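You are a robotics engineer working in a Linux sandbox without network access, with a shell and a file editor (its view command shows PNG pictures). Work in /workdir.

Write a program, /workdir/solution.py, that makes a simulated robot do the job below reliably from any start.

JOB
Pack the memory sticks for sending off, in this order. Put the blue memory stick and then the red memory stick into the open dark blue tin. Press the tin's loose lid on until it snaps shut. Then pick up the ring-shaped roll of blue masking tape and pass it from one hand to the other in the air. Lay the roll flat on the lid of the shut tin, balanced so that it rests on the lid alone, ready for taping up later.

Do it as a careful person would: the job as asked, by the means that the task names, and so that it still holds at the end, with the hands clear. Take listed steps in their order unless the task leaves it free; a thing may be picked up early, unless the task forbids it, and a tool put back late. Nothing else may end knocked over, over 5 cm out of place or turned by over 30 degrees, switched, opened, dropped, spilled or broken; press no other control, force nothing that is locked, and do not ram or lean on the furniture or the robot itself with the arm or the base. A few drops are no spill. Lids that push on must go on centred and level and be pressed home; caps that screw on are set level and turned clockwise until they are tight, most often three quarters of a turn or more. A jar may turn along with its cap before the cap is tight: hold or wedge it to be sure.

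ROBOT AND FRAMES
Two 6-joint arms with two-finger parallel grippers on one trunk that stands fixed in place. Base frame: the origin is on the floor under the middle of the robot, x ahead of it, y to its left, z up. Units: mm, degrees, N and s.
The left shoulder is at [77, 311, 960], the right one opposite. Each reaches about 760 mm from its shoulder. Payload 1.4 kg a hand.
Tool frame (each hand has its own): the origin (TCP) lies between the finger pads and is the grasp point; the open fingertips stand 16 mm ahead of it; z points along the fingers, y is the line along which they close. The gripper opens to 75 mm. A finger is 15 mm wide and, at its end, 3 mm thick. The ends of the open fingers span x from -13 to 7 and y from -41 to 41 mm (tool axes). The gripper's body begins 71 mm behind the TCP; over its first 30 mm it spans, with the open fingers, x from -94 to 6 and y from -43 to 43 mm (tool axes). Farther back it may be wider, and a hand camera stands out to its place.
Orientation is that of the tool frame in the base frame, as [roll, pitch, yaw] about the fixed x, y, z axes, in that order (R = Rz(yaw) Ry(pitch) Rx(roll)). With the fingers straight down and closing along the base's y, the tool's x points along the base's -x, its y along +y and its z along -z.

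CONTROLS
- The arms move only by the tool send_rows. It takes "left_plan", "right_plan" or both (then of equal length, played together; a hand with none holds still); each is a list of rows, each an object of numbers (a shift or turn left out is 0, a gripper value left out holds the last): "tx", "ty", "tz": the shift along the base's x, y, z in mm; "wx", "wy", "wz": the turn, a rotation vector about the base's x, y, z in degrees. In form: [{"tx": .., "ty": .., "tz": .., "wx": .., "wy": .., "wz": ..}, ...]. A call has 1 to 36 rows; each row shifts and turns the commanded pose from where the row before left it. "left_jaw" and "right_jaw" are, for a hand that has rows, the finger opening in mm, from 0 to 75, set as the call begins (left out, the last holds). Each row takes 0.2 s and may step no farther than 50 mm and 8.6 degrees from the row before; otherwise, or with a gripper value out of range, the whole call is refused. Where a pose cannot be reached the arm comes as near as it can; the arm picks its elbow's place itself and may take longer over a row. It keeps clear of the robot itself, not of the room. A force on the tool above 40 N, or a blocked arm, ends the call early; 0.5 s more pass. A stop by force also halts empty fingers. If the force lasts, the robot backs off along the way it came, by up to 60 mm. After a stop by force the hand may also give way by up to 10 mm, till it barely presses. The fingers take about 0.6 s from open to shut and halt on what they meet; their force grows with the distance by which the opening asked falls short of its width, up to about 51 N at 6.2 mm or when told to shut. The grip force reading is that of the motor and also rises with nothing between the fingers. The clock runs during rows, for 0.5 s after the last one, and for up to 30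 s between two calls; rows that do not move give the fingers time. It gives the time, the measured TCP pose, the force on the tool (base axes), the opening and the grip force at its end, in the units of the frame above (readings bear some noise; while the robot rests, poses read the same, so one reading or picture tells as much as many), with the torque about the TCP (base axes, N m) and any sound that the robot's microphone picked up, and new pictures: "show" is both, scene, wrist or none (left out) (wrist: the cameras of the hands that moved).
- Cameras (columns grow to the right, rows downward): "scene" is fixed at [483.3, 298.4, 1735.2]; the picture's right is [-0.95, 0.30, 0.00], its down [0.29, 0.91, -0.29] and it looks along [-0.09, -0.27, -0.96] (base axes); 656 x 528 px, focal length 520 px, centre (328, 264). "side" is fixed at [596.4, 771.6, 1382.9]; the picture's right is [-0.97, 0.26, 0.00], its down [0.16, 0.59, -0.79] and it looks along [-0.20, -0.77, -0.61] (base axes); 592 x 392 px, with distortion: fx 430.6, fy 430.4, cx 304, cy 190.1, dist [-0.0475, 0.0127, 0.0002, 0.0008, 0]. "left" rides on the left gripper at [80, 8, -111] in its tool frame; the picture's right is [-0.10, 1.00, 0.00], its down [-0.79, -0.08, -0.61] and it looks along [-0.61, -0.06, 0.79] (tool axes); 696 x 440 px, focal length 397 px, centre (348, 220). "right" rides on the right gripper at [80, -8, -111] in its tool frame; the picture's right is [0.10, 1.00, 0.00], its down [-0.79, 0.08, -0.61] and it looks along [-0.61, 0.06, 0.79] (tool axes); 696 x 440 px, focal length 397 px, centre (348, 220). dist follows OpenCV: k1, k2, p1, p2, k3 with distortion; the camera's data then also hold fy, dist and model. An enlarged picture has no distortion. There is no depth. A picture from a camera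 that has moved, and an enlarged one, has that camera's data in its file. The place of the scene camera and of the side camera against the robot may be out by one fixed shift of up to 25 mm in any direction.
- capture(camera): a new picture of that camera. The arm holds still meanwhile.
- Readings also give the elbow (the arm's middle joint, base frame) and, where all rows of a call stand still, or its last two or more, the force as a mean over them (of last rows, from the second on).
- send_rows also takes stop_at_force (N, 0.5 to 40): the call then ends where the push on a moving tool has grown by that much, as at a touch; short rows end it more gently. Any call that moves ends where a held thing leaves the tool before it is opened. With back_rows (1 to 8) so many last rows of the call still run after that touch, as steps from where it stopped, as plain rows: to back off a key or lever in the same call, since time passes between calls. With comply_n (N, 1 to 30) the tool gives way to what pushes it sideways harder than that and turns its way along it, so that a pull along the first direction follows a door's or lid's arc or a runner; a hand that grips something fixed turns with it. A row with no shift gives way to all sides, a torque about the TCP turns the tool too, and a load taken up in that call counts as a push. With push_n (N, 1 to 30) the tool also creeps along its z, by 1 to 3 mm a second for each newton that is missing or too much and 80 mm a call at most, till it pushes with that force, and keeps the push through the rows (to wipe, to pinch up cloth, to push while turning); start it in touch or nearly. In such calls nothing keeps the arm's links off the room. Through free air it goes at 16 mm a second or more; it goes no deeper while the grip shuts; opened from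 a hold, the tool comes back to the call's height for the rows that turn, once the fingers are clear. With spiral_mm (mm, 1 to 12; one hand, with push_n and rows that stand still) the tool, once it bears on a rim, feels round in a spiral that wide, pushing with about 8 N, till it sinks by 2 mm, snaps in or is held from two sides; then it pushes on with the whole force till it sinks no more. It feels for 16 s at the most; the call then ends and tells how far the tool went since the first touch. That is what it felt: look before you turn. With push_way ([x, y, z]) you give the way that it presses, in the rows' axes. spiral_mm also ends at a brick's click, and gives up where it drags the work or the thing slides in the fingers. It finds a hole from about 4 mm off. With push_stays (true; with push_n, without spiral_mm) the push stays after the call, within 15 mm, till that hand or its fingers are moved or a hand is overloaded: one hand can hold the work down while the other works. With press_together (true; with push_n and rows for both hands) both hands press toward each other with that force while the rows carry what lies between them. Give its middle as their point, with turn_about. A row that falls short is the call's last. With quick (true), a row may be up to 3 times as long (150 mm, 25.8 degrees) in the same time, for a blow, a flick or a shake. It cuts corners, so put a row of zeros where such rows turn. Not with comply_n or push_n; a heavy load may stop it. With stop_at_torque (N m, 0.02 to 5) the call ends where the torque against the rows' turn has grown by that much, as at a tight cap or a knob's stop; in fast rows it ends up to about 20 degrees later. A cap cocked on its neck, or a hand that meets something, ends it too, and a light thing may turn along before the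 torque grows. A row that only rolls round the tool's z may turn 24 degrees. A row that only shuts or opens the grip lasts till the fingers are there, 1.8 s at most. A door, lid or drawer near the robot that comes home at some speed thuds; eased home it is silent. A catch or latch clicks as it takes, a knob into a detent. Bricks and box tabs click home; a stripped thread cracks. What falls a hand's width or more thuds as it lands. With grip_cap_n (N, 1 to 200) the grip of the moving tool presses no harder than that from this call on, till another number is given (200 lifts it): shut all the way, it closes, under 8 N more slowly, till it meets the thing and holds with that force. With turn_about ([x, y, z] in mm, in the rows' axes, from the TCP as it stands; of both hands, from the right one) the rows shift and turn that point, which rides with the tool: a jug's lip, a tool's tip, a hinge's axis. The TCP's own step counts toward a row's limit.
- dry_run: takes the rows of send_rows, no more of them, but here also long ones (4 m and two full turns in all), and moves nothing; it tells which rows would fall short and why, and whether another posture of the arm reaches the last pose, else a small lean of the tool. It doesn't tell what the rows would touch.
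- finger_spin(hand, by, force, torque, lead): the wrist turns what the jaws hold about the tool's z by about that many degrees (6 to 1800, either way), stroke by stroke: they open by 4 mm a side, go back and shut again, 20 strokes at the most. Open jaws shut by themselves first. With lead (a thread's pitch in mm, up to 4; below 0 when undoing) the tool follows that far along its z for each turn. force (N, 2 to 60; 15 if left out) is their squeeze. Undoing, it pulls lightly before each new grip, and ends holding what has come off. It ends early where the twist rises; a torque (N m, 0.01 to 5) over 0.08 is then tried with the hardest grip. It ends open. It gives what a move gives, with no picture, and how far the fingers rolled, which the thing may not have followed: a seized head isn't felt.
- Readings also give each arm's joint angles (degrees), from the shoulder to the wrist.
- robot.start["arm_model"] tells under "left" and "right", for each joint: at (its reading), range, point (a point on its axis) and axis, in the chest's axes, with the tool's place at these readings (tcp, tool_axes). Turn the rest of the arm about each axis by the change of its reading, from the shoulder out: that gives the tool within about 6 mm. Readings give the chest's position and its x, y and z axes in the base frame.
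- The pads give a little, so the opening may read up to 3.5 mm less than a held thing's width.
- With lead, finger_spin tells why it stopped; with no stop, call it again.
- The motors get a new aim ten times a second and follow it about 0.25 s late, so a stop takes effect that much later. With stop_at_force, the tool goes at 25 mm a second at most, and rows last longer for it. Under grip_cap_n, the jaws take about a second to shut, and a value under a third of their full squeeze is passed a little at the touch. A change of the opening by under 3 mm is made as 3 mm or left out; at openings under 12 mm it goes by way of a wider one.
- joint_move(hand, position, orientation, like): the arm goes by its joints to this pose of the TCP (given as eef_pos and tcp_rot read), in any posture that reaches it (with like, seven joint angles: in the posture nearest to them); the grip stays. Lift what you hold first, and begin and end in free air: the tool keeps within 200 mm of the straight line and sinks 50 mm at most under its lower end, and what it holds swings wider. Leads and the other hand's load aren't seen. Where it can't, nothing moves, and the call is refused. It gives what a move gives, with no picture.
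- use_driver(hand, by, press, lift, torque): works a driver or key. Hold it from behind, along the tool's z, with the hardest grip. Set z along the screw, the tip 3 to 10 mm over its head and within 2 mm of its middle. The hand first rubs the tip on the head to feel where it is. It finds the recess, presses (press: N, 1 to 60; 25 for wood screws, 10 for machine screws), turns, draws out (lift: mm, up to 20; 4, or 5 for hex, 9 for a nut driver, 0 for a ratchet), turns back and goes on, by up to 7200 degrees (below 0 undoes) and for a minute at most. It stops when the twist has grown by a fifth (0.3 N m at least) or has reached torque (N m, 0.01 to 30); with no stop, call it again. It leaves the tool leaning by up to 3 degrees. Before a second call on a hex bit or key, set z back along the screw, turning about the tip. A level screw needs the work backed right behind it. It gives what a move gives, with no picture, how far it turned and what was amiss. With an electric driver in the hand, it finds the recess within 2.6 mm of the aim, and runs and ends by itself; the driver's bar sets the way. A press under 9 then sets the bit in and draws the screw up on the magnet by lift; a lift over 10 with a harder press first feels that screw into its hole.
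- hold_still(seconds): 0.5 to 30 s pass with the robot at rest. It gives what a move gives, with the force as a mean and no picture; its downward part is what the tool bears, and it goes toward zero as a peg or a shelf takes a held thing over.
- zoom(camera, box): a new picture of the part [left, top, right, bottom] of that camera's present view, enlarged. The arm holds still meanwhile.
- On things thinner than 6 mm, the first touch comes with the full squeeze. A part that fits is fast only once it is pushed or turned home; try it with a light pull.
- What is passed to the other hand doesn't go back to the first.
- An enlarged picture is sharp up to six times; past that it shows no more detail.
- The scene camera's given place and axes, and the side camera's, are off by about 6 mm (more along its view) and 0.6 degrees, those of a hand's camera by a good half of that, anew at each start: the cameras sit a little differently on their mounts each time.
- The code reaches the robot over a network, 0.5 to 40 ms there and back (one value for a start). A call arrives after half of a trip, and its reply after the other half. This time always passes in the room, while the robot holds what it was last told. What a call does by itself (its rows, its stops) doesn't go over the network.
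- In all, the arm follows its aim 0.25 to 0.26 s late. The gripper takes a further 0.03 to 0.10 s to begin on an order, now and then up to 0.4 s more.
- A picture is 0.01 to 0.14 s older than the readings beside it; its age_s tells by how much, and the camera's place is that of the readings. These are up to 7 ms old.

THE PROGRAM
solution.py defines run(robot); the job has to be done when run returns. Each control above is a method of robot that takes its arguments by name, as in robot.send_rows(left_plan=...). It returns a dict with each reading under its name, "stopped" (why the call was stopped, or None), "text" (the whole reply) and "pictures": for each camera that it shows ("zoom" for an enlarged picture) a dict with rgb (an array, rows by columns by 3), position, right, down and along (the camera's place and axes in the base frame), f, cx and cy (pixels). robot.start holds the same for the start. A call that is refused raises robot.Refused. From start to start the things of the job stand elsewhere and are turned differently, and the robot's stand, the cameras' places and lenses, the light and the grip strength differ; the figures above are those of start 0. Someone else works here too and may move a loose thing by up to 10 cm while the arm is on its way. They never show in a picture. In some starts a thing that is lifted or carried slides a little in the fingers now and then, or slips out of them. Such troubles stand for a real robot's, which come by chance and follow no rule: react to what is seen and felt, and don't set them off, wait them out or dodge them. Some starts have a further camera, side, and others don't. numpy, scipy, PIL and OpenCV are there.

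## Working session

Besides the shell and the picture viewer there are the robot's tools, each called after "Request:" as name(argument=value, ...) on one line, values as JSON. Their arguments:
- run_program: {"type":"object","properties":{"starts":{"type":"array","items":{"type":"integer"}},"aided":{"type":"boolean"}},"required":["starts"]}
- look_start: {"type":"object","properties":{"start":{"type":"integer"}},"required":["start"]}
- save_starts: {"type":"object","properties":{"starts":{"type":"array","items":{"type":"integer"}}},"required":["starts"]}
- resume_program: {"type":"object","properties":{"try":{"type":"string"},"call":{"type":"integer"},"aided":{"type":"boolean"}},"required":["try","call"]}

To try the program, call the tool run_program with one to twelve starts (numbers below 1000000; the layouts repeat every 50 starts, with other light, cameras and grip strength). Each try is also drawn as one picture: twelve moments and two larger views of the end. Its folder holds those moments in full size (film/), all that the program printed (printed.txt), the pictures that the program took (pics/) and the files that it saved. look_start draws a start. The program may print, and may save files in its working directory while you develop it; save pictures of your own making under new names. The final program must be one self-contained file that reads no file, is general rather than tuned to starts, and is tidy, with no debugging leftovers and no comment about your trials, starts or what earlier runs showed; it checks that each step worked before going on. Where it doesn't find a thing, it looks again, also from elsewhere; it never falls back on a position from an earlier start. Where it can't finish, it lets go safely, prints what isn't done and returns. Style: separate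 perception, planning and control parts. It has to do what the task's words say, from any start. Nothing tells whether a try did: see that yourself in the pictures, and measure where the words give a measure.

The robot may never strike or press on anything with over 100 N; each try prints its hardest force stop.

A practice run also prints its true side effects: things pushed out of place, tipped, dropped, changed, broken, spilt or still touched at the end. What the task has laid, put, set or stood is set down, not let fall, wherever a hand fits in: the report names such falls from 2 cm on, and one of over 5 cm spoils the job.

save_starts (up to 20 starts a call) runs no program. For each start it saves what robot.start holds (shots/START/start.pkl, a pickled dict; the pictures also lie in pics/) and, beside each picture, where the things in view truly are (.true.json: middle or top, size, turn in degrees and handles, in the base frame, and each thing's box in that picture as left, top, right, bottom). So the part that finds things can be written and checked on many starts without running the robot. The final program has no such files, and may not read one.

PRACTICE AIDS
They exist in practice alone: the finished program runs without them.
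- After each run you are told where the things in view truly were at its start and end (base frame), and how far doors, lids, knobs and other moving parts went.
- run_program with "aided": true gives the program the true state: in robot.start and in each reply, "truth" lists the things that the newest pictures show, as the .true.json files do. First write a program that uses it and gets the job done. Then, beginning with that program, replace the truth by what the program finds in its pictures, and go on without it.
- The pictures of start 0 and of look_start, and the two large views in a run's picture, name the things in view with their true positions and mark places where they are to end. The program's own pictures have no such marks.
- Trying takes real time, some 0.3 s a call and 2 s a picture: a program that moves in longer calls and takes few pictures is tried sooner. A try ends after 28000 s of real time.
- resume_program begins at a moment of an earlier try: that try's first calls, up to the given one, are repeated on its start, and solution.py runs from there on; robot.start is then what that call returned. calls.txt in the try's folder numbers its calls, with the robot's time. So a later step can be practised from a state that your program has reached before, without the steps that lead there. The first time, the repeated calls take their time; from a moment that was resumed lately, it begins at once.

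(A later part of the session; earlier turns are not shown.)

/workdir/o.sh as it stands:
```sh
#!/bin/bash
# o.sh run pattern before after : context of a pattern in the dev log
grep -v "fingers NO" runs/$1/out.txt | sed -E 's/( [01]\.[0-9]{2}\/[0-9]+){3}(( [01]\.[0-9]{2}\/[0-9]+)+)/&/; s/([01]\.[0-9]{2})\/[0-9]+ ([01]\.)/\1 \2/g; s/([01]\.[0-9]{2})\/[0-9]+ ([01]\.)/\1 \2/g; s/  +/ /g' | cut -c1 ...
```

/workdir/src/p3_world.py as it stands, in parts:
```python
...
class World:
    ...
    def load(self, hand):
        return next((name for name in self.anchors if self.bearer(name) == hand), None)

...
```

```bash
cd /workdir; grep -v "fingers NO" runs/026_start113/out.txt | cut -c1-260 | head -60; ls runs/026_start113 | head -30
```

```text
  find 4 scene roll [542.8 236.8 750. ] yaw -0.7 tilt 0.0 desk
  find 5 scene lid [ 518.6 -231.9  750.3] yaw -0.4 tilt 0.1 desk
  find 6 scene tin [ 533.2 -141.5  750.3] yaw 2.1 tilt 0.0 desk
  find 7 scene blue stick [510.7  44.4 750.3] yaw 89.6 tilt 0.0 desk
  find 8 scene red stick [ 518.  -313.   750.3] yaw 89.6 tilt 0.0 desk
    11 r tin@desk ok sh1.0 0.95/74 1.00/73 1.00/73 d6.1/4.9 [ 526.  -134.8  751.4] yaw 2.2 tilt 0.0  ERR [2.  4.2 1.9] 0
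PLAN #11 t=16 right blue stick -> tin [ 0. 12.  4.] yaw 180.0 tilt 0.0 pitch 30 open 72 merit 26 
    13 r blue stick@desk ok sh1.0 0.61/46 0.62/47 0.94/60 0.94/60 0.35/29 0.92/59 0.92/59 0.83/55 0.61/43 0.10/7 0.61/46 0.18/13 0.00/0 0.92/59 0.14/10 d18.3/2.6 [507.9  71.8 750.5] yaw 88.0 tilt 0.1  ERR [ 7.9 23.8  0.5] -2
PLAN #13 t=19 right blue stick -> tin [ 0. 12.  4.] yaw 180.0 tilt 0.0 pitch 36 open 72 merit 26 
    15 r blue stick@desk ok sh1.0 0.94/67 0.90/63 0.90/63 0.90/63 0.90/63 0.93/66 0.90/63 0.93/66 0.90/63 0.91/64 0.93/65 0.20/15 0.93/66 0.16/11 0.00/0 d0.5/1.1 [506.5  73.3 750.5] yaw 87.1 tilt 0.1  ERR [ 6.5 25.3  0.5] -3
    18 r blue stick@desk NO sh1.0 0.00/0 0.00/0 0.00/0 0.00/0 0.00/0 0.00/0 0.00/0 d0.0/0.0 [506.5  73.2 750.5] yaw 87.1 tilt 0.1  ERR [59.5  4.2  0.5] 8
  down 18 False [ -1.2   1.9 -25.2  -0.3   0.9   0.1] F [2.4, 1.8, 1.4] 
Trouble: the blue stick is not under the hand.
PLAN #20 t=36 right blue stick -> tin [ 0. 12.  4.] yaw 180.0 tilt 0.0 pitch 36 open 72 merit 26 
    23 r blue stick@desk ok sh1.0 0.00/0 0.00/0 0.92/68 0.91/67 0.38/35 0.32/24 0.92/68 0.00/0 0.00/0 0.00/0 0.00/0 0.00/0 0.00/0 0.00/0 0.00/0 d59.0/10.3 [452.1  96.9 750.5] yaw 76.7 tilt 0.1  ERR [ 5.  27.9  0.5] -2
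PLAN #23 t=44 right blue stick -> tin [ 0. 12.  4.] yaw 180.0 tilt 0.0 pitch 36 open 72 merit 26 
    25 r blue stick@desk ok sh1.0 0.91/61 0.91/61 0.91/61 0.91/61 0.82/59 0.91/61 0.91/61 0.91/61 0.91/61 0.91/61 0.91/61 0.71/48 0.12/9 0.55/36 0.16/12 d2.6/0.5 [452.5  95.6 750.5] yaw 77.1 tilt 0.1  ERR [ 5.5 26.7  0.5] -2
    28 r blue stick@desk ok sh1.0 0.86/83 0.51/44 1.00/106 d13.2/2.6 [443.2  79.3 750.4] yaw 78.3 tilt 0.1  ERR [-3.8 10.3  0.4] -1
    31 r blue stick@desk ok sh1.0 1.00/101 d1.1/0.3 [443.7  78.7 750.5] yaw 78.5 tilt 0.1  ERR [-3.3  9.7  0.5] -0
  down 32 True [-0.5  0.7  0.4 -0.1  0.2 -0. ] F [-3.6, -7.3, 2.0] 
  jaw 33 right 0 -> 55.2 grip 19.5 F [-2.5, -5.6, 1.0]
    35 r blue stick@right ok sh0.9 0.98/90 d1.1/0.7 [ 7.4 -0.  16.3] yaw 89.6 tilt 36.9  ERR [-2.6  9.6  1.6] -0
    37 r blue stick@right ok sh0.9 0.97/89 d0.0/0.3 [ 7.4 -0.  16.3] yaw 89.5 tilt 36.8  ERR [-3.3  6.1 -0.6] 0
    37 r tin@desk ok sh1.0 0.97/169 d4.2/0.9 [ 522.4 -131.4  750.8] yaw 1.9 tilt 0.1  ERR [-1.6  7.6  1.3] -0
    40 r blue stick@right ok sh0.9 1.00/93 0.93/91 0.25/28 d0.3/0.3 [ 7.6 -0.  16.1] yaw 89.4 tilt 36.6  ERR [-2.8 10.  -0.7] 0
    40 r tin@desk ok sh0.9 0.78/108 0.83/115 0.84/116 0.84/116 0.72/98 0.81/112 0.57/79 0.83/114 0.83/114 0.83/115 0.85/117 d2.8/0.5 [ 522.5 -131.3  750.6] yaw 1.9 tilt 0.1  ERR [-1.5  7.7  1.1] -0
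  down 41 True [ 0.3  0.4  1.   0.2 -0.1  0.1] F [-4.8, -0.1, 2.5] 
  jaw 42 right 63 -> 63.1 grip 0.0 F [-4.4, -1.6, 1.6]
FINISH 43 blue stick
    45 r tin@desk ok sh1.0 0.99/102 d1.5/0.5 [ 521.3 -131.7  750. ] yaw 1.9 tilt 0.1  ERR [-2.8  7.2  0.5] -0
    45 r blue stick@tin ok sh1.0 0.88/64 0.89/65 0.89/65 0.90/66 0.90/66 0.89/65 0.90/66 0.90/66 0.90/66 0.30/17 0.88/64 d1.0/0.5 [ -0.7 -11.4   4. ] yaw -179.9 tilt 0.1  ERR [-2.1  7.8  0. ] 0
PLAN #45 t=83 right red stick -> tin [ 0. 12.  4.] yaw 180.0 tilt 0.0 pitch 30 open 72 merit 26 
    47 r red stick@desk ok sh1.0 1.00/74 d6.7/0.7 [ 503.4 -305.4  750.7] yaw 89.6 tilt 0.0  ERR [-6.6  6.6  0.7] -0
    50 r red stick@desk ok sh1.0 1.00/96 d2.6/0.2 [ 503.7 -305.8  748.9] yaw 89.6 tilt 0.0  ERR [-6.3  6.2 -1.1] -0
    53 r red stick@desk ok sh1.0 1.00/97 d0.4/0.1 [ 503.8 -305.9  748.7] yaw 89.7 tilt 0.0  ERR [-6.2  6.1 -1.3] -0
  down 54 True [ 5.   0.7  0.2  0.  -1.1 -0. ] F [-5.5, -1.2, 6.1] 
  jaw 55 right 0 -> 55.2 grip 16.1 F [-1.4, -0.9, 3.1]
    57 r red stick@right ok sh0.8 1.00/94 d1.1/1.1 [ 7.6 -0.  15.9] yaw 89.6 tilt 31.4  ERR [-5.5  5.7  0.1] 0
    59 r red stick@right ok sh0.9 1.00/94 d0.1/0.6 [ 7.5 -0.  16. ] yaw 89.7 tilt 30.8  ERR [-6.2  8.4 -0.6] 1
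    59 r tin@desk ok sh0.9 0.96/137 d4.0/0.8 [ 518.2 -134.   748.7] yaw 2.1 tilt 0.1  ERR [-5.8  5.  -0.8] 0
    59 r blue stick@tin ok sh0.7 0.96/46 d0.7/0.0 [ -1.3 -11.3   4. ] yaw -179.9 tilt 0.1  ERR [-5.6  5.7 -1.3] 0
    62 r red stick@right ok sh0.9 1.00/95 d0.0/0.5 [ 7.6 -0.  16. ] yaw 89.6 tilt 30.3  ERR [-5.7  5.9 -1.2] -0
    62 r tin@desk ok sh0.9 0.97/138 d1.0/0.2 [ 518.  -134.1  748.8] yaw 2.1 tilt 0.1  ERR [-6.   4.9 -0.7] 0
  down 63 True [ 1.3  1.6  1.2  0.2 -0.1  0.2] F [-5.7, -2.6, 2.7] 
  jaw 64 right 63 -> 63.1 grip 0.0 F [-5.2, -1.7, 1.6]
FINISH 65 red stick
    67 r tin@desk ok sh1.0 0.99/113 d2.8/0.7 [ 518.  -134.1  748.7] yaw 2.1 tilt 0.1  ERR [-9.   3.9 -0.8] 0
    67 r red stick@tin ok sh1.0 0.97/68 d2.2/0.7 [-3.3 11.5  4. ] yaw 179.8 tilt 0.1  ERR [-7.7  4.2 -1.3] -0
PLAN #67 t=118 right lid -> tin [ 0.  0. 18.] yaw 0.0 tilt 0.0 pitch 17 open 75.0 merit 29 
    69 r lid@desk ok sh1.0 1.00/172 d4.5/0.5 [ 502.9 -224.7  749.1] yaw -0.4 tilt 0.0  ERR [-7.1  5.3 -0.4] -0
    72 r lid@desk ok sh1.0 1.00/172 d1.8/0.1 [ 502.9 -224.6  748.7] yaw -0.4 tilt 0.0  ERR [-7.1  5.4 -0.8] -0
  down 73 True [ 2.5  2.3  0.2  0.  -0.5 -0. ] F [-5.3, -4.2, 4.1] 
  jaw 74 right 0 -> 59.9 grip 30.8 F [-4.2, -1.9, 2.2]
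    76 r lid@right ok sh0.8 1.00/172 d2.8/0.4 [ 0.9 -0.1 17.7] yaw -179.9 tilt 16.7  ERR [-6.8  4.9 -0.3] -0
    78 r lid@right ok sh0.8 1.00/172 d0.0/0.0 [ 0.9 -0.1 17.7] yaw -179.9 tilt 16.8  ERR [-5.5  6.7 -0.1] -0
    78 r tin@desk ok sh0.8 1.00/101 d3.8/0.6 [ 517.3 -133.8  748.7] yaw 2.0 tilt 0.1  ERR [-9.7  4.2 -0.8] 0
    81 r lid@right ok sh0.8 1.00/172 d0.0/0.0 [ 0.9 -0.1 17.7] yaw -179.9 tilt 16.7  ERR [-8.4  5.4 -1.1] -1
    81 r tin@desk ok sh0.4 1.00/52 d0.5/0.1 [ 517.3 -133.8  748.7] yaw 2.0 tilt 0.1  ERR [-9.7  4.2 -0.8] 0
    84 r lid@right ok sh0.8 1.00/172 d0.0/0.0 [ 0.9 -0.1 17.7] yaw -179.9 tilt 16.7  ERR [-8.5  4.5 -2.3] -1
  down 85 True [ 2.7  2.4  1.8  0.2 -0.7  0.1] F [-5.3, -3.5, 1.8] [-3. -3. 11.]
calls.txt
film
film.png
log.pkl
m011_tin.pkl
m013_blue_stick.pkl
m015_blue_stick.pkl
m018_blue_stick.pkl
m023_blue_stick.pkl
m025_blue_stick.pkl
m028_blue_stick.pkl
m031_blue_stick.pkl
m035_blue_stick.pkl
m037_blue_stick.pkl
m037_tin.pkl
m040_blue_stick.pkl
m040_tin.pkl
m045_blue_stick.pkl
m045_tin.pkl
m047_red_stick.pkl
m050_red_stick.pkl
m053_red_stick.pkl
m057_red_stick.pkl
m059_blue_stick.pkl
m059_red_stick.pkl
m059_tin.pkl
m062_red_stick.pkl
m062_tin.pkl
m067_red_stick.pkl
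m067_tin.pkl
```

```bash
cd /workdir; for s in 62 68 75 79 100 153 165 168 162 113; do echo "== $s: $(grep -E 'down .*\[.*\].*\[.*\].*\[' runs/026_start$s/out.txt | sed -E 's/.*(\[[^]]*\])$/\1/' | tr '\n' ' ' | sed 's/  */ /g') pushes $(grep -c 'push .* 6 ' runs/026_start$s/out.txt)  $(grep END runs/026_start$s/out.txt)"; done; cat rp.py | head -40
```

```text
== 62: [ 0. -5. 10.] [-1. -4. 11.] [-1. -3. 11.] [ -21. -169. -5.] [ 3. 0. 12.] [-2. -2. 11.] [-1. 1. 12.]  pushes 3  END calls 205 clock 336.4 real 873
== 68: [ 0. 1. 12.] [ 0. 0. 12.] [ 1. 0. 12.] [-1. -1. 11.]  pushes 1  END calls 191 clock 325.9 real 754
== 75: [-3. -5. 11.] [ 0. -4. 11.] [-1. -4. 11.] [-5. -5. 10.] [ 0. -3. 11.] [-4. -2. 11.] [-2. 0. 12.]  pushes 3  END calls 225 clock 358.0 real 858
== 79: [ 0. 0. 12.]  pushes 1  END calls 124 clock 219.9 real 520
== 100: [ 0. 0. 12.]  pushes 1  END calls 141 clock 241.6 real 590
== 153: [ 0. -2. 11.]  pushes 1  END calls 120 clock 207.3 real 481
== 165: [ 1. -4. 11.] [ 0. 0. 11.]  pushes 1  END calls 153 clock 239.8 real 610
== 168: [-2. -4. 11.] [ 0. 1. 12.] [ 0. 1. 12.]  pushes 1  END calls 209 clock 349.9 real 860
== 162: [ 3. 1. 12.] [ 0. 0. 12.] [ 0. 1. 12.]  pushes 1  END calls 144 clock 253.4 real 587
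== 113: [-3. -3. 11.] [ 0. 0. 12.] [ 0. 0. 12.]  pushes 1  END calls 154 clock 250.0 real 599
# replay a measurement: rp.py run file [radius]
import pickle,sys,glob
for f in ('p0_head','p1_shapes','p2_find','p3_world','p4_eyes','p5_plan'): exec(open(f'src/{f}.py').read())
np.set_printoptions(precision=1,suppress=True,linewidth=170)
def loadm(run,n,name):
    snap,cam,pics,name,radius=pickle.load(open(glob.glob(f'runs/{run}/m{int(n):03d}_{name}*.pkl')[0],'rb'))
    W=World(pickle.load(open(f'runs/{run}/log.pkl','rb'))[0]); W.__dict__.update(pickle.loads(snap))
    return View(W,cam,Picture(pics[cam])),name,radius
def draw(V,name,views,zoom=3):
    P=V.picture; hid=V.hidden(name); im=P.rgb.copy(); im[hid>0]*=0.6
    im=cv2.resize(im.astype(np.uint8),None,fx=zoom,fy=zoom,interpolation=cv2.INTER_CUBIC); allp=[]
    for view,col in views:
        for pts,across,kind,colour,sp in thing_lines(P,name,view):
            px=P.project(carry(view,pts)); allp.append(px)
            if not len(px): continue
            t,found=P.seek(px,across,2.5,kind,colour)
            for p,f in zip(px,found): cv2.circle(im,tuple((p*zoom).astype(int).tolist()),2 if f else 1,col if f else (255,0,255),-1)
    a=np.vstack(allp); lo=np.maximum(a.min(0)-25,0)*zoom; hi=(a.max(0)+25)*zoom
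    return im[int(lo[1]):int(hi[1]),int(lo[0]):int(hi[0])]
def sheet(ims,out='/tmp/m.png',width=1400):
    rows=[[]]; 
    for im in ims:
        if sum(i.shape[1] for i in rows[-1])+im.shape[1]>width and rows[-1]: rows.append([])
        rows[-1].append(im)
    M=np.zeros((sum(max(i.shape[0] for i in r) for r in rows),max(sum(i.shape[1] for i in r) for r in rows),3),np.uint8); y=0
    for r in rows:
        x=0
        for i in r: M[y:y+i.shape[0],x:x+i.shape[1]]=i; x+=i.shape[1]
        y+=max(i.shape[0] for i in r)
    cv2.imwrite(out,M[...,::-1])
if __name__=='__main__':
    ims=[]
    for a in sys.argv[2:]:
        run=sys.argv[1]
        if '/' in a: run,a=a.split('/')
        V,name,radius=loadm(run,*a.split(':')); W=V.world; va=W.view_of(name,V.camera); v0=va(None); f=V.fit(name)
        print(a,name,'plain',round(f.support,2),f.count,'surprise',round(W.surprise(f,*V.expect(name)),1),round(W.surprise(f,*V.expect(name,ROUGH)),1),difference(W.camera(V.camera)@f.view,W.frame(name)),'sd',np.sqrt(np.diag(W.expect(va)[1])))
        if radius:
            s=V.sight(name,radius); g=V.fit(name,s.frame,ROUGH); print('   sight',round(s.score,2),difference(s.frame,W.frame(name)),round(g.support,2),g.count,'surprise',round(W.surprise(g,*V.expect(name)),1),round(W.surprise(g,*V.expect(name,ROUGH)),1))
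        ok=V.measure(name,radius); print('   ->',ok,W.on_bearer(name)[:3,3],round(yaw_of(W.on_bearer(name))),round(tilt_of(W.on_bearer(name)),1))
```

```bash
cd /workdir; python3 rp.py 026_start113 13:blue 23:blue 28:blue
```

```text
13:blue blue stick plain 0.61 46 surprise 2.1 1.8 [ 1.7  0.3  2.9  0.7 -0.3 -0.4] sd [2.9 2.6 2.9 0.7 0.8 0.6]
   sight 0.88 [ 3.1 12.  -0.   0.  -0.  -0.3] 0.94 60 surprise 7.9 4.8
   -> True [507.9  71.8  -0. ] 88 0.1
23:blue blue stick plain 0.0 0 surprise 0.0 0.0 [ 0. -0. -0. -0. -0.  0.] sd [3.  3.4 3.1 0.9 0.9 0.8]
   sight 0.94 [-56.1  19.4  -0.1   0.   -0.  -10.2] 0.92 68 surprise 24.6 1.6
   -> True [452.1  96.9  -0. ] 77 0.1
28:blue blue stick plain 0.86 83 surprise 6.3 3.3 [ 2.8 -9.6  2.4  1.3 -1.7 -1.1] sd [3.  2.7 2.6 0.8 0.7 0.8]
   sight 0.63 [-2.  -8.8  0.  -0.   0.   2.9] 1.0 106 surprise 7.7 4.2
   -> True [443.2  79.3   0. ] 78 0.1
```

View /tmp/m.png

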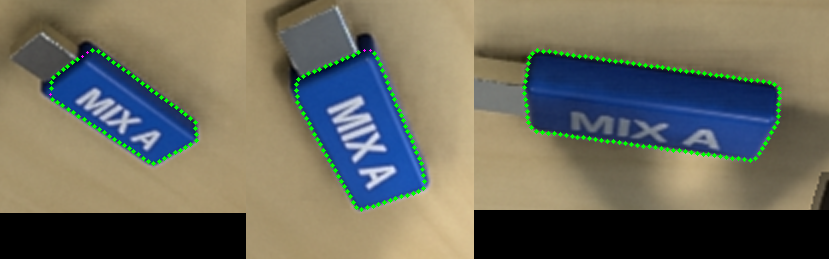

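```bash
cd /workdir; ls shots | wc -l; for d in shots/*; do [ -f $d/pics/000_side.png ] || ls $d/pics | grep -q side || echo -n "$d "; done; echo; grep -h "#" runs/0[12]*/out.txt | sed -E 's/^ *# [0-9]+ //; s/[-0-9.]+/N/g' | cut -c1-140 | sort | uniq -c | sort -rn | head -30; ls runs | cut -d_ -f1 | uniq -c | tail -15
```

```text
90

    114 stops so far: N
     81 PLAN #N t=N right lid N> tin [ N  N N] yaw N tilt N pitch N open N merit N 
     39 heard: snap
     37 PLAN #N t=N right red stick N> tin [  N N   N] yaw N tilt N pitch N open N merit N 
     37 PLAN #N t=N left blue stick N> tin [ N N  N] yaw N tilt N pitch N open N merit N 
     32 PLAN #N t=N left roll N> None  pitch N open N merit N N
     25 PLAN #N t=N right red stick N> tin [ N N  N] yaw N tilt N pitch N open N merit N 
     13 PLAN #N t=N left blue stick N> tin [  N N   N] yaw N tilt N pitch N open N merit N 
      9 PLAN #N t=N left tin N> desk [N  N   N ] yaw N tilt N pitch N open N merit N 
      7 right hand out of reach, approached as far as the arm can: row N (row N: the arm would meet the other arm; short by N mm and N degrees)
      7 PLAN #N t=N right roll N> shut tin [ N  N N] yaw N tilt N pitch N open N merit N 
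      7 PLAN #N t=N right blue stick N> tin [  N N   N] yaw N tilt N pitch N open N merit N 
      6 PLAN #N t=N right blue stick N> tin [ N N  N] yaw N tilt N pitch N open N merit N 
      4 PLAN #N t=N right tin N> desk [N N   N ] yaw N tilt N pitch N open N merit N 
      4 PLAN #N t=N right roll N> None  pitch N open N merit N N
      4 PLAN #N t=N left tin N> desk [N N   N ] yaw N tilt N pitch N open N merit N 
      4 PLAN #N t=N left roll N> desk [N N N ] yaw N tilt N pitch N open N merit N (N, N)
      2 PLAN #N t=N left lid N> tin [ N  N N] yaw N tilt N pitch N open N merit N 
      1 stops so far: N / stopped in row N (right hand): the force on the tool changed by as much as was asked; the commanded pose now lies on the r
      1 stops so far: N / stopped in row N (right hand): the arm was blocked (hand on something outside); the commanded pose is now the measured one
      1 stopped in row N (right hand): the held thing left the tool; the commanded pose is now the measured one
      1 stopped in row N (right hand): the force on the tool changed by as much as was asked (hand on the other arm); the commanded pose now lies on
      1 heard: snap / stops so far: N
      1 PLAN #N t=N right tin N> desk [N   N   N ] yaw N tilt N pitch N open N merit N 
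      1 PLAN #N t=N right lid N> desk [N N   N ] yaw N tilt N pitch N open N merit N 
      1 PLAN #N t=N right lid N> desk [ N N    N ] yaw N tilt N pitch N open N merit N 
      1 PLAN #N t=N left tin N> desk [N  N    N ] yaw N tilt N pitch N open N merit N 
      1 009
      1 010
      5 011
      1 012
      1 013
      1 014
      3 015
      1 016
      1 017
      1 018
      4 019
     12 020
     12 024
      8 025
     10 026
```

```bash
cd /workdir; grep -h "^Trouble" runs/02[0-6]*/out.txt | sed -E 's/[-0-9.]+/N/g' | cut -c1-150| sort | uniq -c | sort -rn
```

```text
     20 Trouble: the lid has shifted in the fingersN
     11 Trouble: no way was found to move the lidN
      9 Trouble: the tin is not where it wasN
      9 Trouble: the right hand met something on its way downN
      4 Trouble: the roll does not sit as it shouldN
      3 Trouble: the blue stick is not under the handN
      2 Trouble: the red stick is not under the handN
      2 Trouble: the lid did not snapN
      2 Trouble: the left hand met something on its way downN
      1 Trouble: the roll is not where it wasN
      1 Trouble: the roll cannot be put in its place as it is heldN
      1 Trouble: the red stick is not where it wasN
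      1 Trouble: the red stick cannot be put in its place as it is heldN
      1 Trouble: the lid cannot be put in its place as it is heldN
      1 Trouble: the blue stick cannot be put in its place as it is heldN
```

```bash
cd /workdir; ls shots/0 shots/0/pics; python3 - <<'E'
import pickle,glob,os
n=[];y=[]
for d in sorted(glob.glob('shots/*'),key=lambda s:int(s.split('/')[1])):
    s=pickle.load(open(d+'/start.pkl','rb'))
    (y if 'side' in s['pictures'] else n).append(int(d.split('/')[1]))
print('side',len(y),'none',n)
E
grep -l "held thing left" runs/*/out.txt
```

```text
shots/0:
pics
start.pkl

shots/0/pics:
000_left.json
000_left.png
000_left.true.json
000_right.json
000_right.png
000_right.true.json
000_scene.json
000_scene.png
000_scene.true.json
000_side.json
000_side.png
000_side.true.json
side 90 none []
runs/015_start7/out.txt
```

```bash
cd /workdir; ./o.sh 015_start7 "held thing left" 10 12; cat lg.py | head -20
```

```text
FINISH 62 red stick
 64 r tin@desk ok sh1.0 0.83 0.91 0.90/181 d2.3/0.8 [381.7 -94.1 749. ] yaw 81.2 tilt 0.1 ERR [-3.3 -1.1 -0.5] 0
 64 r red stick@tin ok sh1.0 0.86/59 d1.4/0.9 [ 1.1 -13.7 4. ] yaw -0.8 tilt 0.1 ERR [-2.6 -1.1 -1. ] 0
PLAN #64 t=112 right lid -> tin [ 0. 0. 18.] yaw 0.0 tilt 0.0 pitch 17 open 75.0 merit 29 
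 66 r lid@desk ok sh1.0 0.90/257 d2.0/0.6 [ 456.4 -182.1 749. ] yaw -0.0 tilt 0.0 ERR [-3.6 -2.1 -0.5] -0
 70 r lid@desk ok sh1.0 0.89/302 d1.6/0.4 [ 456.4 -182.2 748.9] yaw -0.0 tilt 0.0 ERR [-3.6 -2.2 -0.6] -0
 homed 70 [ 1.2 -0.5 -0.4 0.1 -0. 0.2]
 down 72 [ 0.5 -0.2 0.4 -0.2 0. 0.3] F [-2.4, -0.3, 4.4]
 jaw 73 right 0 -> 60.0 grip 15.8 F [-4.0, -0.6, 2.4]
 75 r lid@right ok sh0.8 0.71 0.71 0.71 0.70 0.32 0.31 0.29/94 d0.7/0.5 [ 2.8 -0.1 17. ] yaw -179.9 tilt 16.9 ERR [-3. -2.8 -1.2] -0
 # 76 stopped in row 6 (right hand): the held thing left the tool; the commanded pose is now the measured one
Trouble: the right arm was stopped: stopped in row 6 (right hand): the held thing left the tool; the commanded pose is now the measured one.
 find 80 scene lid [ 449.9 -176.8 748.9] yaw 5.0 tilt 0.0 desk
PLAN #80 t=137 right lid -> tin [ 0. 0. 18.] yaw 0.0 tilt 0.0 pitch 17 open 75.0 merit 29 
 82 r lid@desk ok sh1.0 0.79 0.79 0.79 0.92/263 d2.3/0.8 [ 450. -176.8 748.9] yaw 5.0 tilt 0.0 ERR [-4. -1.8 -0.6] 0
 86 r lid@desk ok sh1.0 0.88/297 d1.6/0.3 [ 449.9 -176.9 748.7] yaw 5.0 tilt 0.0 ERR [-4.1 -1.9 -0.8] 0
 89 r lid@desk ok sh1.0 0.87/295 d0.4/0.1 [ 449.9 -176.9 748.7] yaw 5.0 tilt 0.0 ERR [-4.1 -1.9 -0.8] 0
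 homed 89 [ 0.2 0.3 1. -0. -0.2 0.1]
 down 91 [-0.2 -1.5 -0. -0. 0.4 -0.2] F [0.0, -0.3, 4.8]
 jaw 92 right 0 -> 60.0 grip 16.3 F [-2.5, -0.7, 1.5]
 94 r lid@right ok sh0.8 0.79 0.78 0.78 0.77 0.78 0.31 0.35/113 d0.4/0.2 [ 5.4 -0.1 16.2] yaw -179.8 tilt 17.6 ERR [-2.6 -1.7 -1.4] 0
 96 r lid@right ok sh0.8 0.70 0.73 0.72 0.75 0.38 0.32 0.52/166 d0.2/1.1 [ 5.4 -0.2 16. ] yaw -179.9 tilt 18.1 ERR [-3.5 1.7 -0.4] 0
 96 r tin@desk ok sh0.8 0.89/142 d5.6/1.6 [380.8 -94.3 748.5] yaw 81.0 tilt 0.1 ERR [-4.2 -1.3 -1. ] -0
 100 r lid@right ok sh0.8 0.78 0.77 0.80 0.80 0.42 0.36 0.33/110 d0.5/0.5 [ 5.7 -0.1 15.6] yaw -179.8 tilt 18.1 ERR [-3.2 -3.3 -0.6] -0
import pickle,sys,numpy as np
np.set_printoptions(precision=1,suppress=True,linewidth=200)
L=pickle.load(open(f'runs/{sys.argv[1]}/log.pkl','rb')); a,b=int(sys.argv[2]),int(sys.argv[3]); h=sys.argv[4] if len(sys.argv)>4 else 'right'
want=sys.argv[5].split(',') if len(sys.argv)>5 else ['tin','tin lid']
for i in range(a,min(b+1,len(L))):
    r=L[i]; s=f"{i} {r['call'][:4]}"
    if h+'_eef_pos' in r: s+=f" t{r['clock']} {np.array(r[h+'_eef_pos'])} F{np.array(r[h+'_contact_force'])} o{r[h+'_opening']} g{r[h+'_gripper_force']} {r.get('heard') or ''} {r['stopped'] or ''}"
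    for t in r.get('truth') or []:
        if t['name'] in want: s+=f" | {t['name'][-5:]} {np.array(t['centre']).astype(int)} y{t['yaw']:.0f} t{t['tilt']} {t['foot_top_z']}"
    print(s)
```

```bash
cd /workdir; for s in 79 165; do echo "== $s"; grep -v "fingers NO" runs/026_start$s/out.txt | sed -E 's/([01]\.[0-9]{2})\/[0-9]+ ([01]\.)/\1 \2/g; s/([01]\.[0-9]{2})\/[0-9]+ ([01]\.)/\1 \2/g; s/  +/ /g' | cut -c1-190 | tail -24; done; cat tr.py
```

```text
== 79
 jaw 88 right 0 -> 19.0 grip 32.0 F [-1.8, -3.1, 0.0]
 90 r roll@right ok sh0.8 0.97/240 d1.6/0.5 [-6.6 46. 20.1] yaw 164.3 tilt 5.1 ERR [-2.5 -2.7 0.5] 0
 meeting [471.5 -46. 813.5] 19
 92 r roll@right ok sh0.7 0.97/239 d0.0/0.1 [-6.6 46. 20.1] yaw 164.4 tilt 5.1 ERR [-5.1 -6.4 -3.4] 0
 95 l roll@right ok sh0.7 0.89 0.88 0.88 0.89 0.88 0.88 0.89 0.89 0.88 0.89 0.87 0.88 0.88 0.88 0.34 0.89 0.89 0.38 0.88 0.49 0.87 0.89 0.89 0.89 0.40 0.17/34 d4.3/1.0 [-6.6 46. 20.1] yaw 16
 97 l roll@right ok sh0.8 0.92 0.93 0.93 0.93 0.93 0.91 0.93 0.93 0.93 0.92 0.94 0.94 0.93 0.89 0.41 0.41 0.94 0.93 0.93 0.44 0.46 0.93 0.93 0.19 0.93 0.23/54 d2.5/0.2 [-6.6 46. 20.1] yaw 16
 99 l roll@right ok sh0.8 0.94 0.94 0.94 0.95 0.94 0.94 0.94 0.95 0.94 0.94 0.94 0.93 0.93 0.93 0.89 0.31 0.94 0.95 0.94 0.41 0.94 0.94 0.94 0.96/200 d0.3/0.1 [-6.6 46. 20.1] yaw 164.5 tilt 
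 jaw 101 left 0 -> 24.4 grip 32.9 F [0.7, -1.8, 1.7]
 jaw 102 right 60 -> 60.3 grip 0.1 F [-2.2, -1.7, 0.0]
 106 l roll@left ok sh0.9 0.92 0.92 0.90 0.92 0.90 0.90 0.91 0.91 0.90 0.90 0.91 0.91 0.89 0.90 0.90 0.90 0.92 0.64 0.92 0.14 0.91 0.91 0.92 0.90 0.91 0.06/20 d2.7/5.9 [ 11.7 -44.5 21.6] yaw
 108 l roll@left ok sh0.9 0.94 0.91 0.94 0.94 0.92 0.93 0.94 0.94 0.94 0.93 0.85 0.92 0.91 0.93 0.93 0.93 0.94 0.92 0.92 0.16 0.94 0.32 0.93 0.32 0.93 0.06/18 d0.2/0.8 [ 11.7 -44.5 21.4] yaw
 108 l shut tin@desk ok sh1.0 1.00/247 d2.4/0.7 [390.3 -66.4 749.1] yaw 3.6 tilt 0.0 ERR [-7.7 -1.4 -1.4] -0
 111 l roll@left ok sh0.8 0.93 0.90 0.91 0.91 0.91 0.91 0.83 0.91 0.91 0.91 0.83 0.91 0.91 0.90 0.28 0.15 0.92 0.37 0.91 0.09 0.91 0.33 0.35 0.08 0.91 0.10/27 d0.1/0.2 [ 11.7 -44.5 21.4] yaw
 111 l shut tin@desk NO sh0.1 0.55 0.33 0.22 0.09 0.53 0.00 0.34/10 d0.0/0.0 [390.3 -66.4 749.1] yaw 3.6 tilt 0.0 ERR [-7.7 -1.4 -1.4] -0
 114 l roll@left ok sh0.8 0.78 0.93 0.93 0.93 0.93 0.90 0.85 0.93 0.94 0.92 0.89 0.93 0.95 0.34 0.32 0.17 0.95 0.16 0.92 0.09 0.92 0.11 0.34 0.11 0.94 0.10/29 d0.3/0.8 [ 11.5 -44.7 21.2] yaw
 114 l shut tin@desk NO sh0.1 0.36 0.16 0.00 0.40 0.45 0.00 0.44/11 d0.0/0.0 [390.3 -66.4 749.1] yaw 3.6 tilt 0.0 ERR [-7.7 -1.4 -1.4] -0
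 117 l roll@left ok sh0.8 0.92 0.91 0.91 0.91 0.91 0.91 0.83 0.91 0.91 0.91 0.83 0.91 0.93 0.91 0.33 0.09 0.90 0.11 0.92 0.17 0.90 0.32 0.33 0.10 0.92 0.11/32 d0.0/0.7 [ 11.5 -44.7 21.2] yaw
 117 l shut tin@desk NO sh0.1 0.00 0.00 0.00 0.00 0.00 0.00 0.00/0 d0.0/0.0 [390.3 -66.4 749.1] yaw 3.6 tilt 0.0 ERR [-7.7 -1.4 -1.4] -0
 down 118 True [ 1. -3. 1.5 -0.7 -0. 0.1] F [-4.0, 4.0, 2.4] 
 jaw 119 left 46 -> 45.5 grip 0.1 F [0.2, 0.4, -0.1]
FINISH 120 roll
 123 r roll@shut tin ok sh0.9 0.97/258 d1.8/0.7 [-0.9 3.3 19.4] yaw -30.0 tilt 0.5 ERR [-7.7 -4. -2.2] 0
 123 r shut tin@desk ok sh0.2 0.82/83 d4.3/1.2 [391.3 -68.2 749.1] yaw 3.1 tilt 0.0 ERR [-7.6 -1.2 -1.4] -1
END calls 124 clock 219.9 real 520
== 165
 jaw 117 left 0 -> 19.0 grip 33.1 F [-0.1, 0.7, 1.4]
 119 l roll@left ok sh0.8 0.99/248 d1.5/0.1 [ -4.8 -45.7 19.4] yaw 179.9 tilt 5.2 ERR [ 2.4 -1.2 0.9] 0
 meeting [473.5 45.8 813.9] 19
 121 l roll@left ok sh0.8 0.92 0.92 0.92 0.92 0.91 0.84 0.92 0.92 0.91 0.84 0.92 0.92 0.92 0.92 0.92 0.92 0.92 0.93 0.92 0.93 0.92 0.92 0.92 0.14 0.92 0.15/42 d0.2/0.7 [ -4.7 -45.6 19.2] yaw
 124 r roll@left ok sh0.7 0.97/198 d7.2/0.4 [ -4.7 -45.6 19.2] yaw 179.1 tilt 5.2 ERR [ 4.2 -1.9 0.4] 0
 126 r roll@left ok sh0.8 0.94 0.95 0.94/229 d2.2/0.6 [ -4.7 -45.6 19.2] yaw 178.9 tilt 5.2 ERR [ 4.9 -2.6 1.4] 0
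 128 r roll@left ok sh0.8 0.96/234 d0.7/0.2 [ -4.7 -45.6 19.2] yaw 178.8 tilt 5.2 ERR [ 4.9 -2.8 1.5] 0
 jaw 130 right 0 -> 23.9 grip 29.2 F [-3.4, -1.7, 0.2]
 jaw 131 left 60 -> 59.7 grip 0.1 F [-0.4, -0.4, 0.3]
 135 r roll@right ok sh0.8 0.94 0.95 0.95 0.93 0.34 0.94 0.96/262 d2.7/5.3 [10.1 45.7 22.2] yaw 167.9 tilt 33.6 ERR [ 3.9 -2.4 1.2] 0
 137 r roll@right ok sh0.8 0.96/262 d0.0/0.0 [10.1 45.7 22.2] yaw 167.9 tilt 33.7 ERR [2.9 1.9 2.2] 0
 137 r shut tin@desk ok sh1.0 0.97/240 d5.6/0.6 [473.5 5.4 749.5] yaw 86.8 tilt 0.0 ERR [-0.5 -1.6 -1. ] -1
 140 r roll@right ok sh0.8 0.95 0.94 0.94 0.95 0.41 0.75 0.88 0.95/261 d0.0/0.2 [10.1 45.7 22.2] yaw 168.2 tilt 33.6 ERR [ 0.6 -1.3 -2. ] 0
 140 r shut tin@desk ok sh0.2 0.95 0.95 0.77 0.79 0.37 0.26 0.56/23 d6.3/0.9 [475.5 9.3 749.5] yaw 87.6 tilt 0.0 ERR [ 1.5 2.3 -1. ] -0
 143 r roll@right ok sh0.8 0.94 0.93 0.94 0.94 0.37 0.95/261 d0.1/0.2 [10.1 45.7 22.3] yaw 168.4 tilt 33.7 ERR [ 4.4 -2.3 -4.2] 0
 143 r shut tin@desk ok sh0.1 0.90 0.81 0.39 0.48 0.67 0.52 0.82/18 d0.8/0.3 [475.6 9.4 749.5] yaw 87.7 tilt 0.0 ERR [ 1.6 2.4 -1. ] -0
 146 r roll@right ok sh0.8 0.96 0.93 0.93/253 d0.0/0.5 [10.1 45.7 22.3] yaw 167.8 tilt 33.7 ERR [ 4.1 -1.9 -4.1] 0
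 146 r shut tin@desk ok sh0.2 0.91 0.95 0.56/18 d11.3/2.3 [487.1 10.1 749.5] yaw 90.0 tilt 0.0 ERR [13.1 3.1 -1. ] 2
 down 147 True [ 1.6 0.7 3.6 0.2 -0.4 0. ] F [-5.0, -2.9, 0.6] 
 jaw 148 right 46 -> 45.8 grip 0.2 F [0.5, -0.2, 0.1]
FINISH 149 roll
 152 l roll@shut tin ok sh1.0 1.00/294 d3.1/1.2 [-0.3 1.7 20.4] yaw -44.2 tilt 0.4 ERR [ 6.7 -3.1 -0.6] 0
 152 l shut tin@desk ok sh0.2 0.89/93 d10.0/2.4 [481. 3.6 749.5] yaw 87.9 tilt 0.0 ERR [ 6. -3.4 -1. ] -0
END calls 153 clock 239.8 real 610
# tr.py run thing first last : truth and hands per call
import pickle,sys,numpy as np
L=pickle.load(open(f'runs/{sys.argv[1]}/log.pkl','rb'))
names={'roll':'masking tape','lid':'tin lid','tin':'tin','stick':'memory stick'}
for n in range(int(sys.argv[3]),min(len(L),int(sys.argv[4])+1)):
    r=L[n]; a=r.get('args',{}); h='left' if 'left_plan' in a else 'right' if 'right_plan' in a else None
    ts=[f"{k} {[int(v) for v in t['centre']]} t{t['tilt']}" for k in sys.argv[2].split(',') for t in r.get('truth') or [] if t['name']==names[k]]
    print(n,r['call'][:4],h[0] if h else a.get('camera',''),*( [len(a[h+'_plan']),np.round(r[h+'_eef_pos']).astype(int),'op',r[h+'_opening'],'F',np.round(r[h+'_contact_force']).astype(int)] if h else []),*ts)
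```

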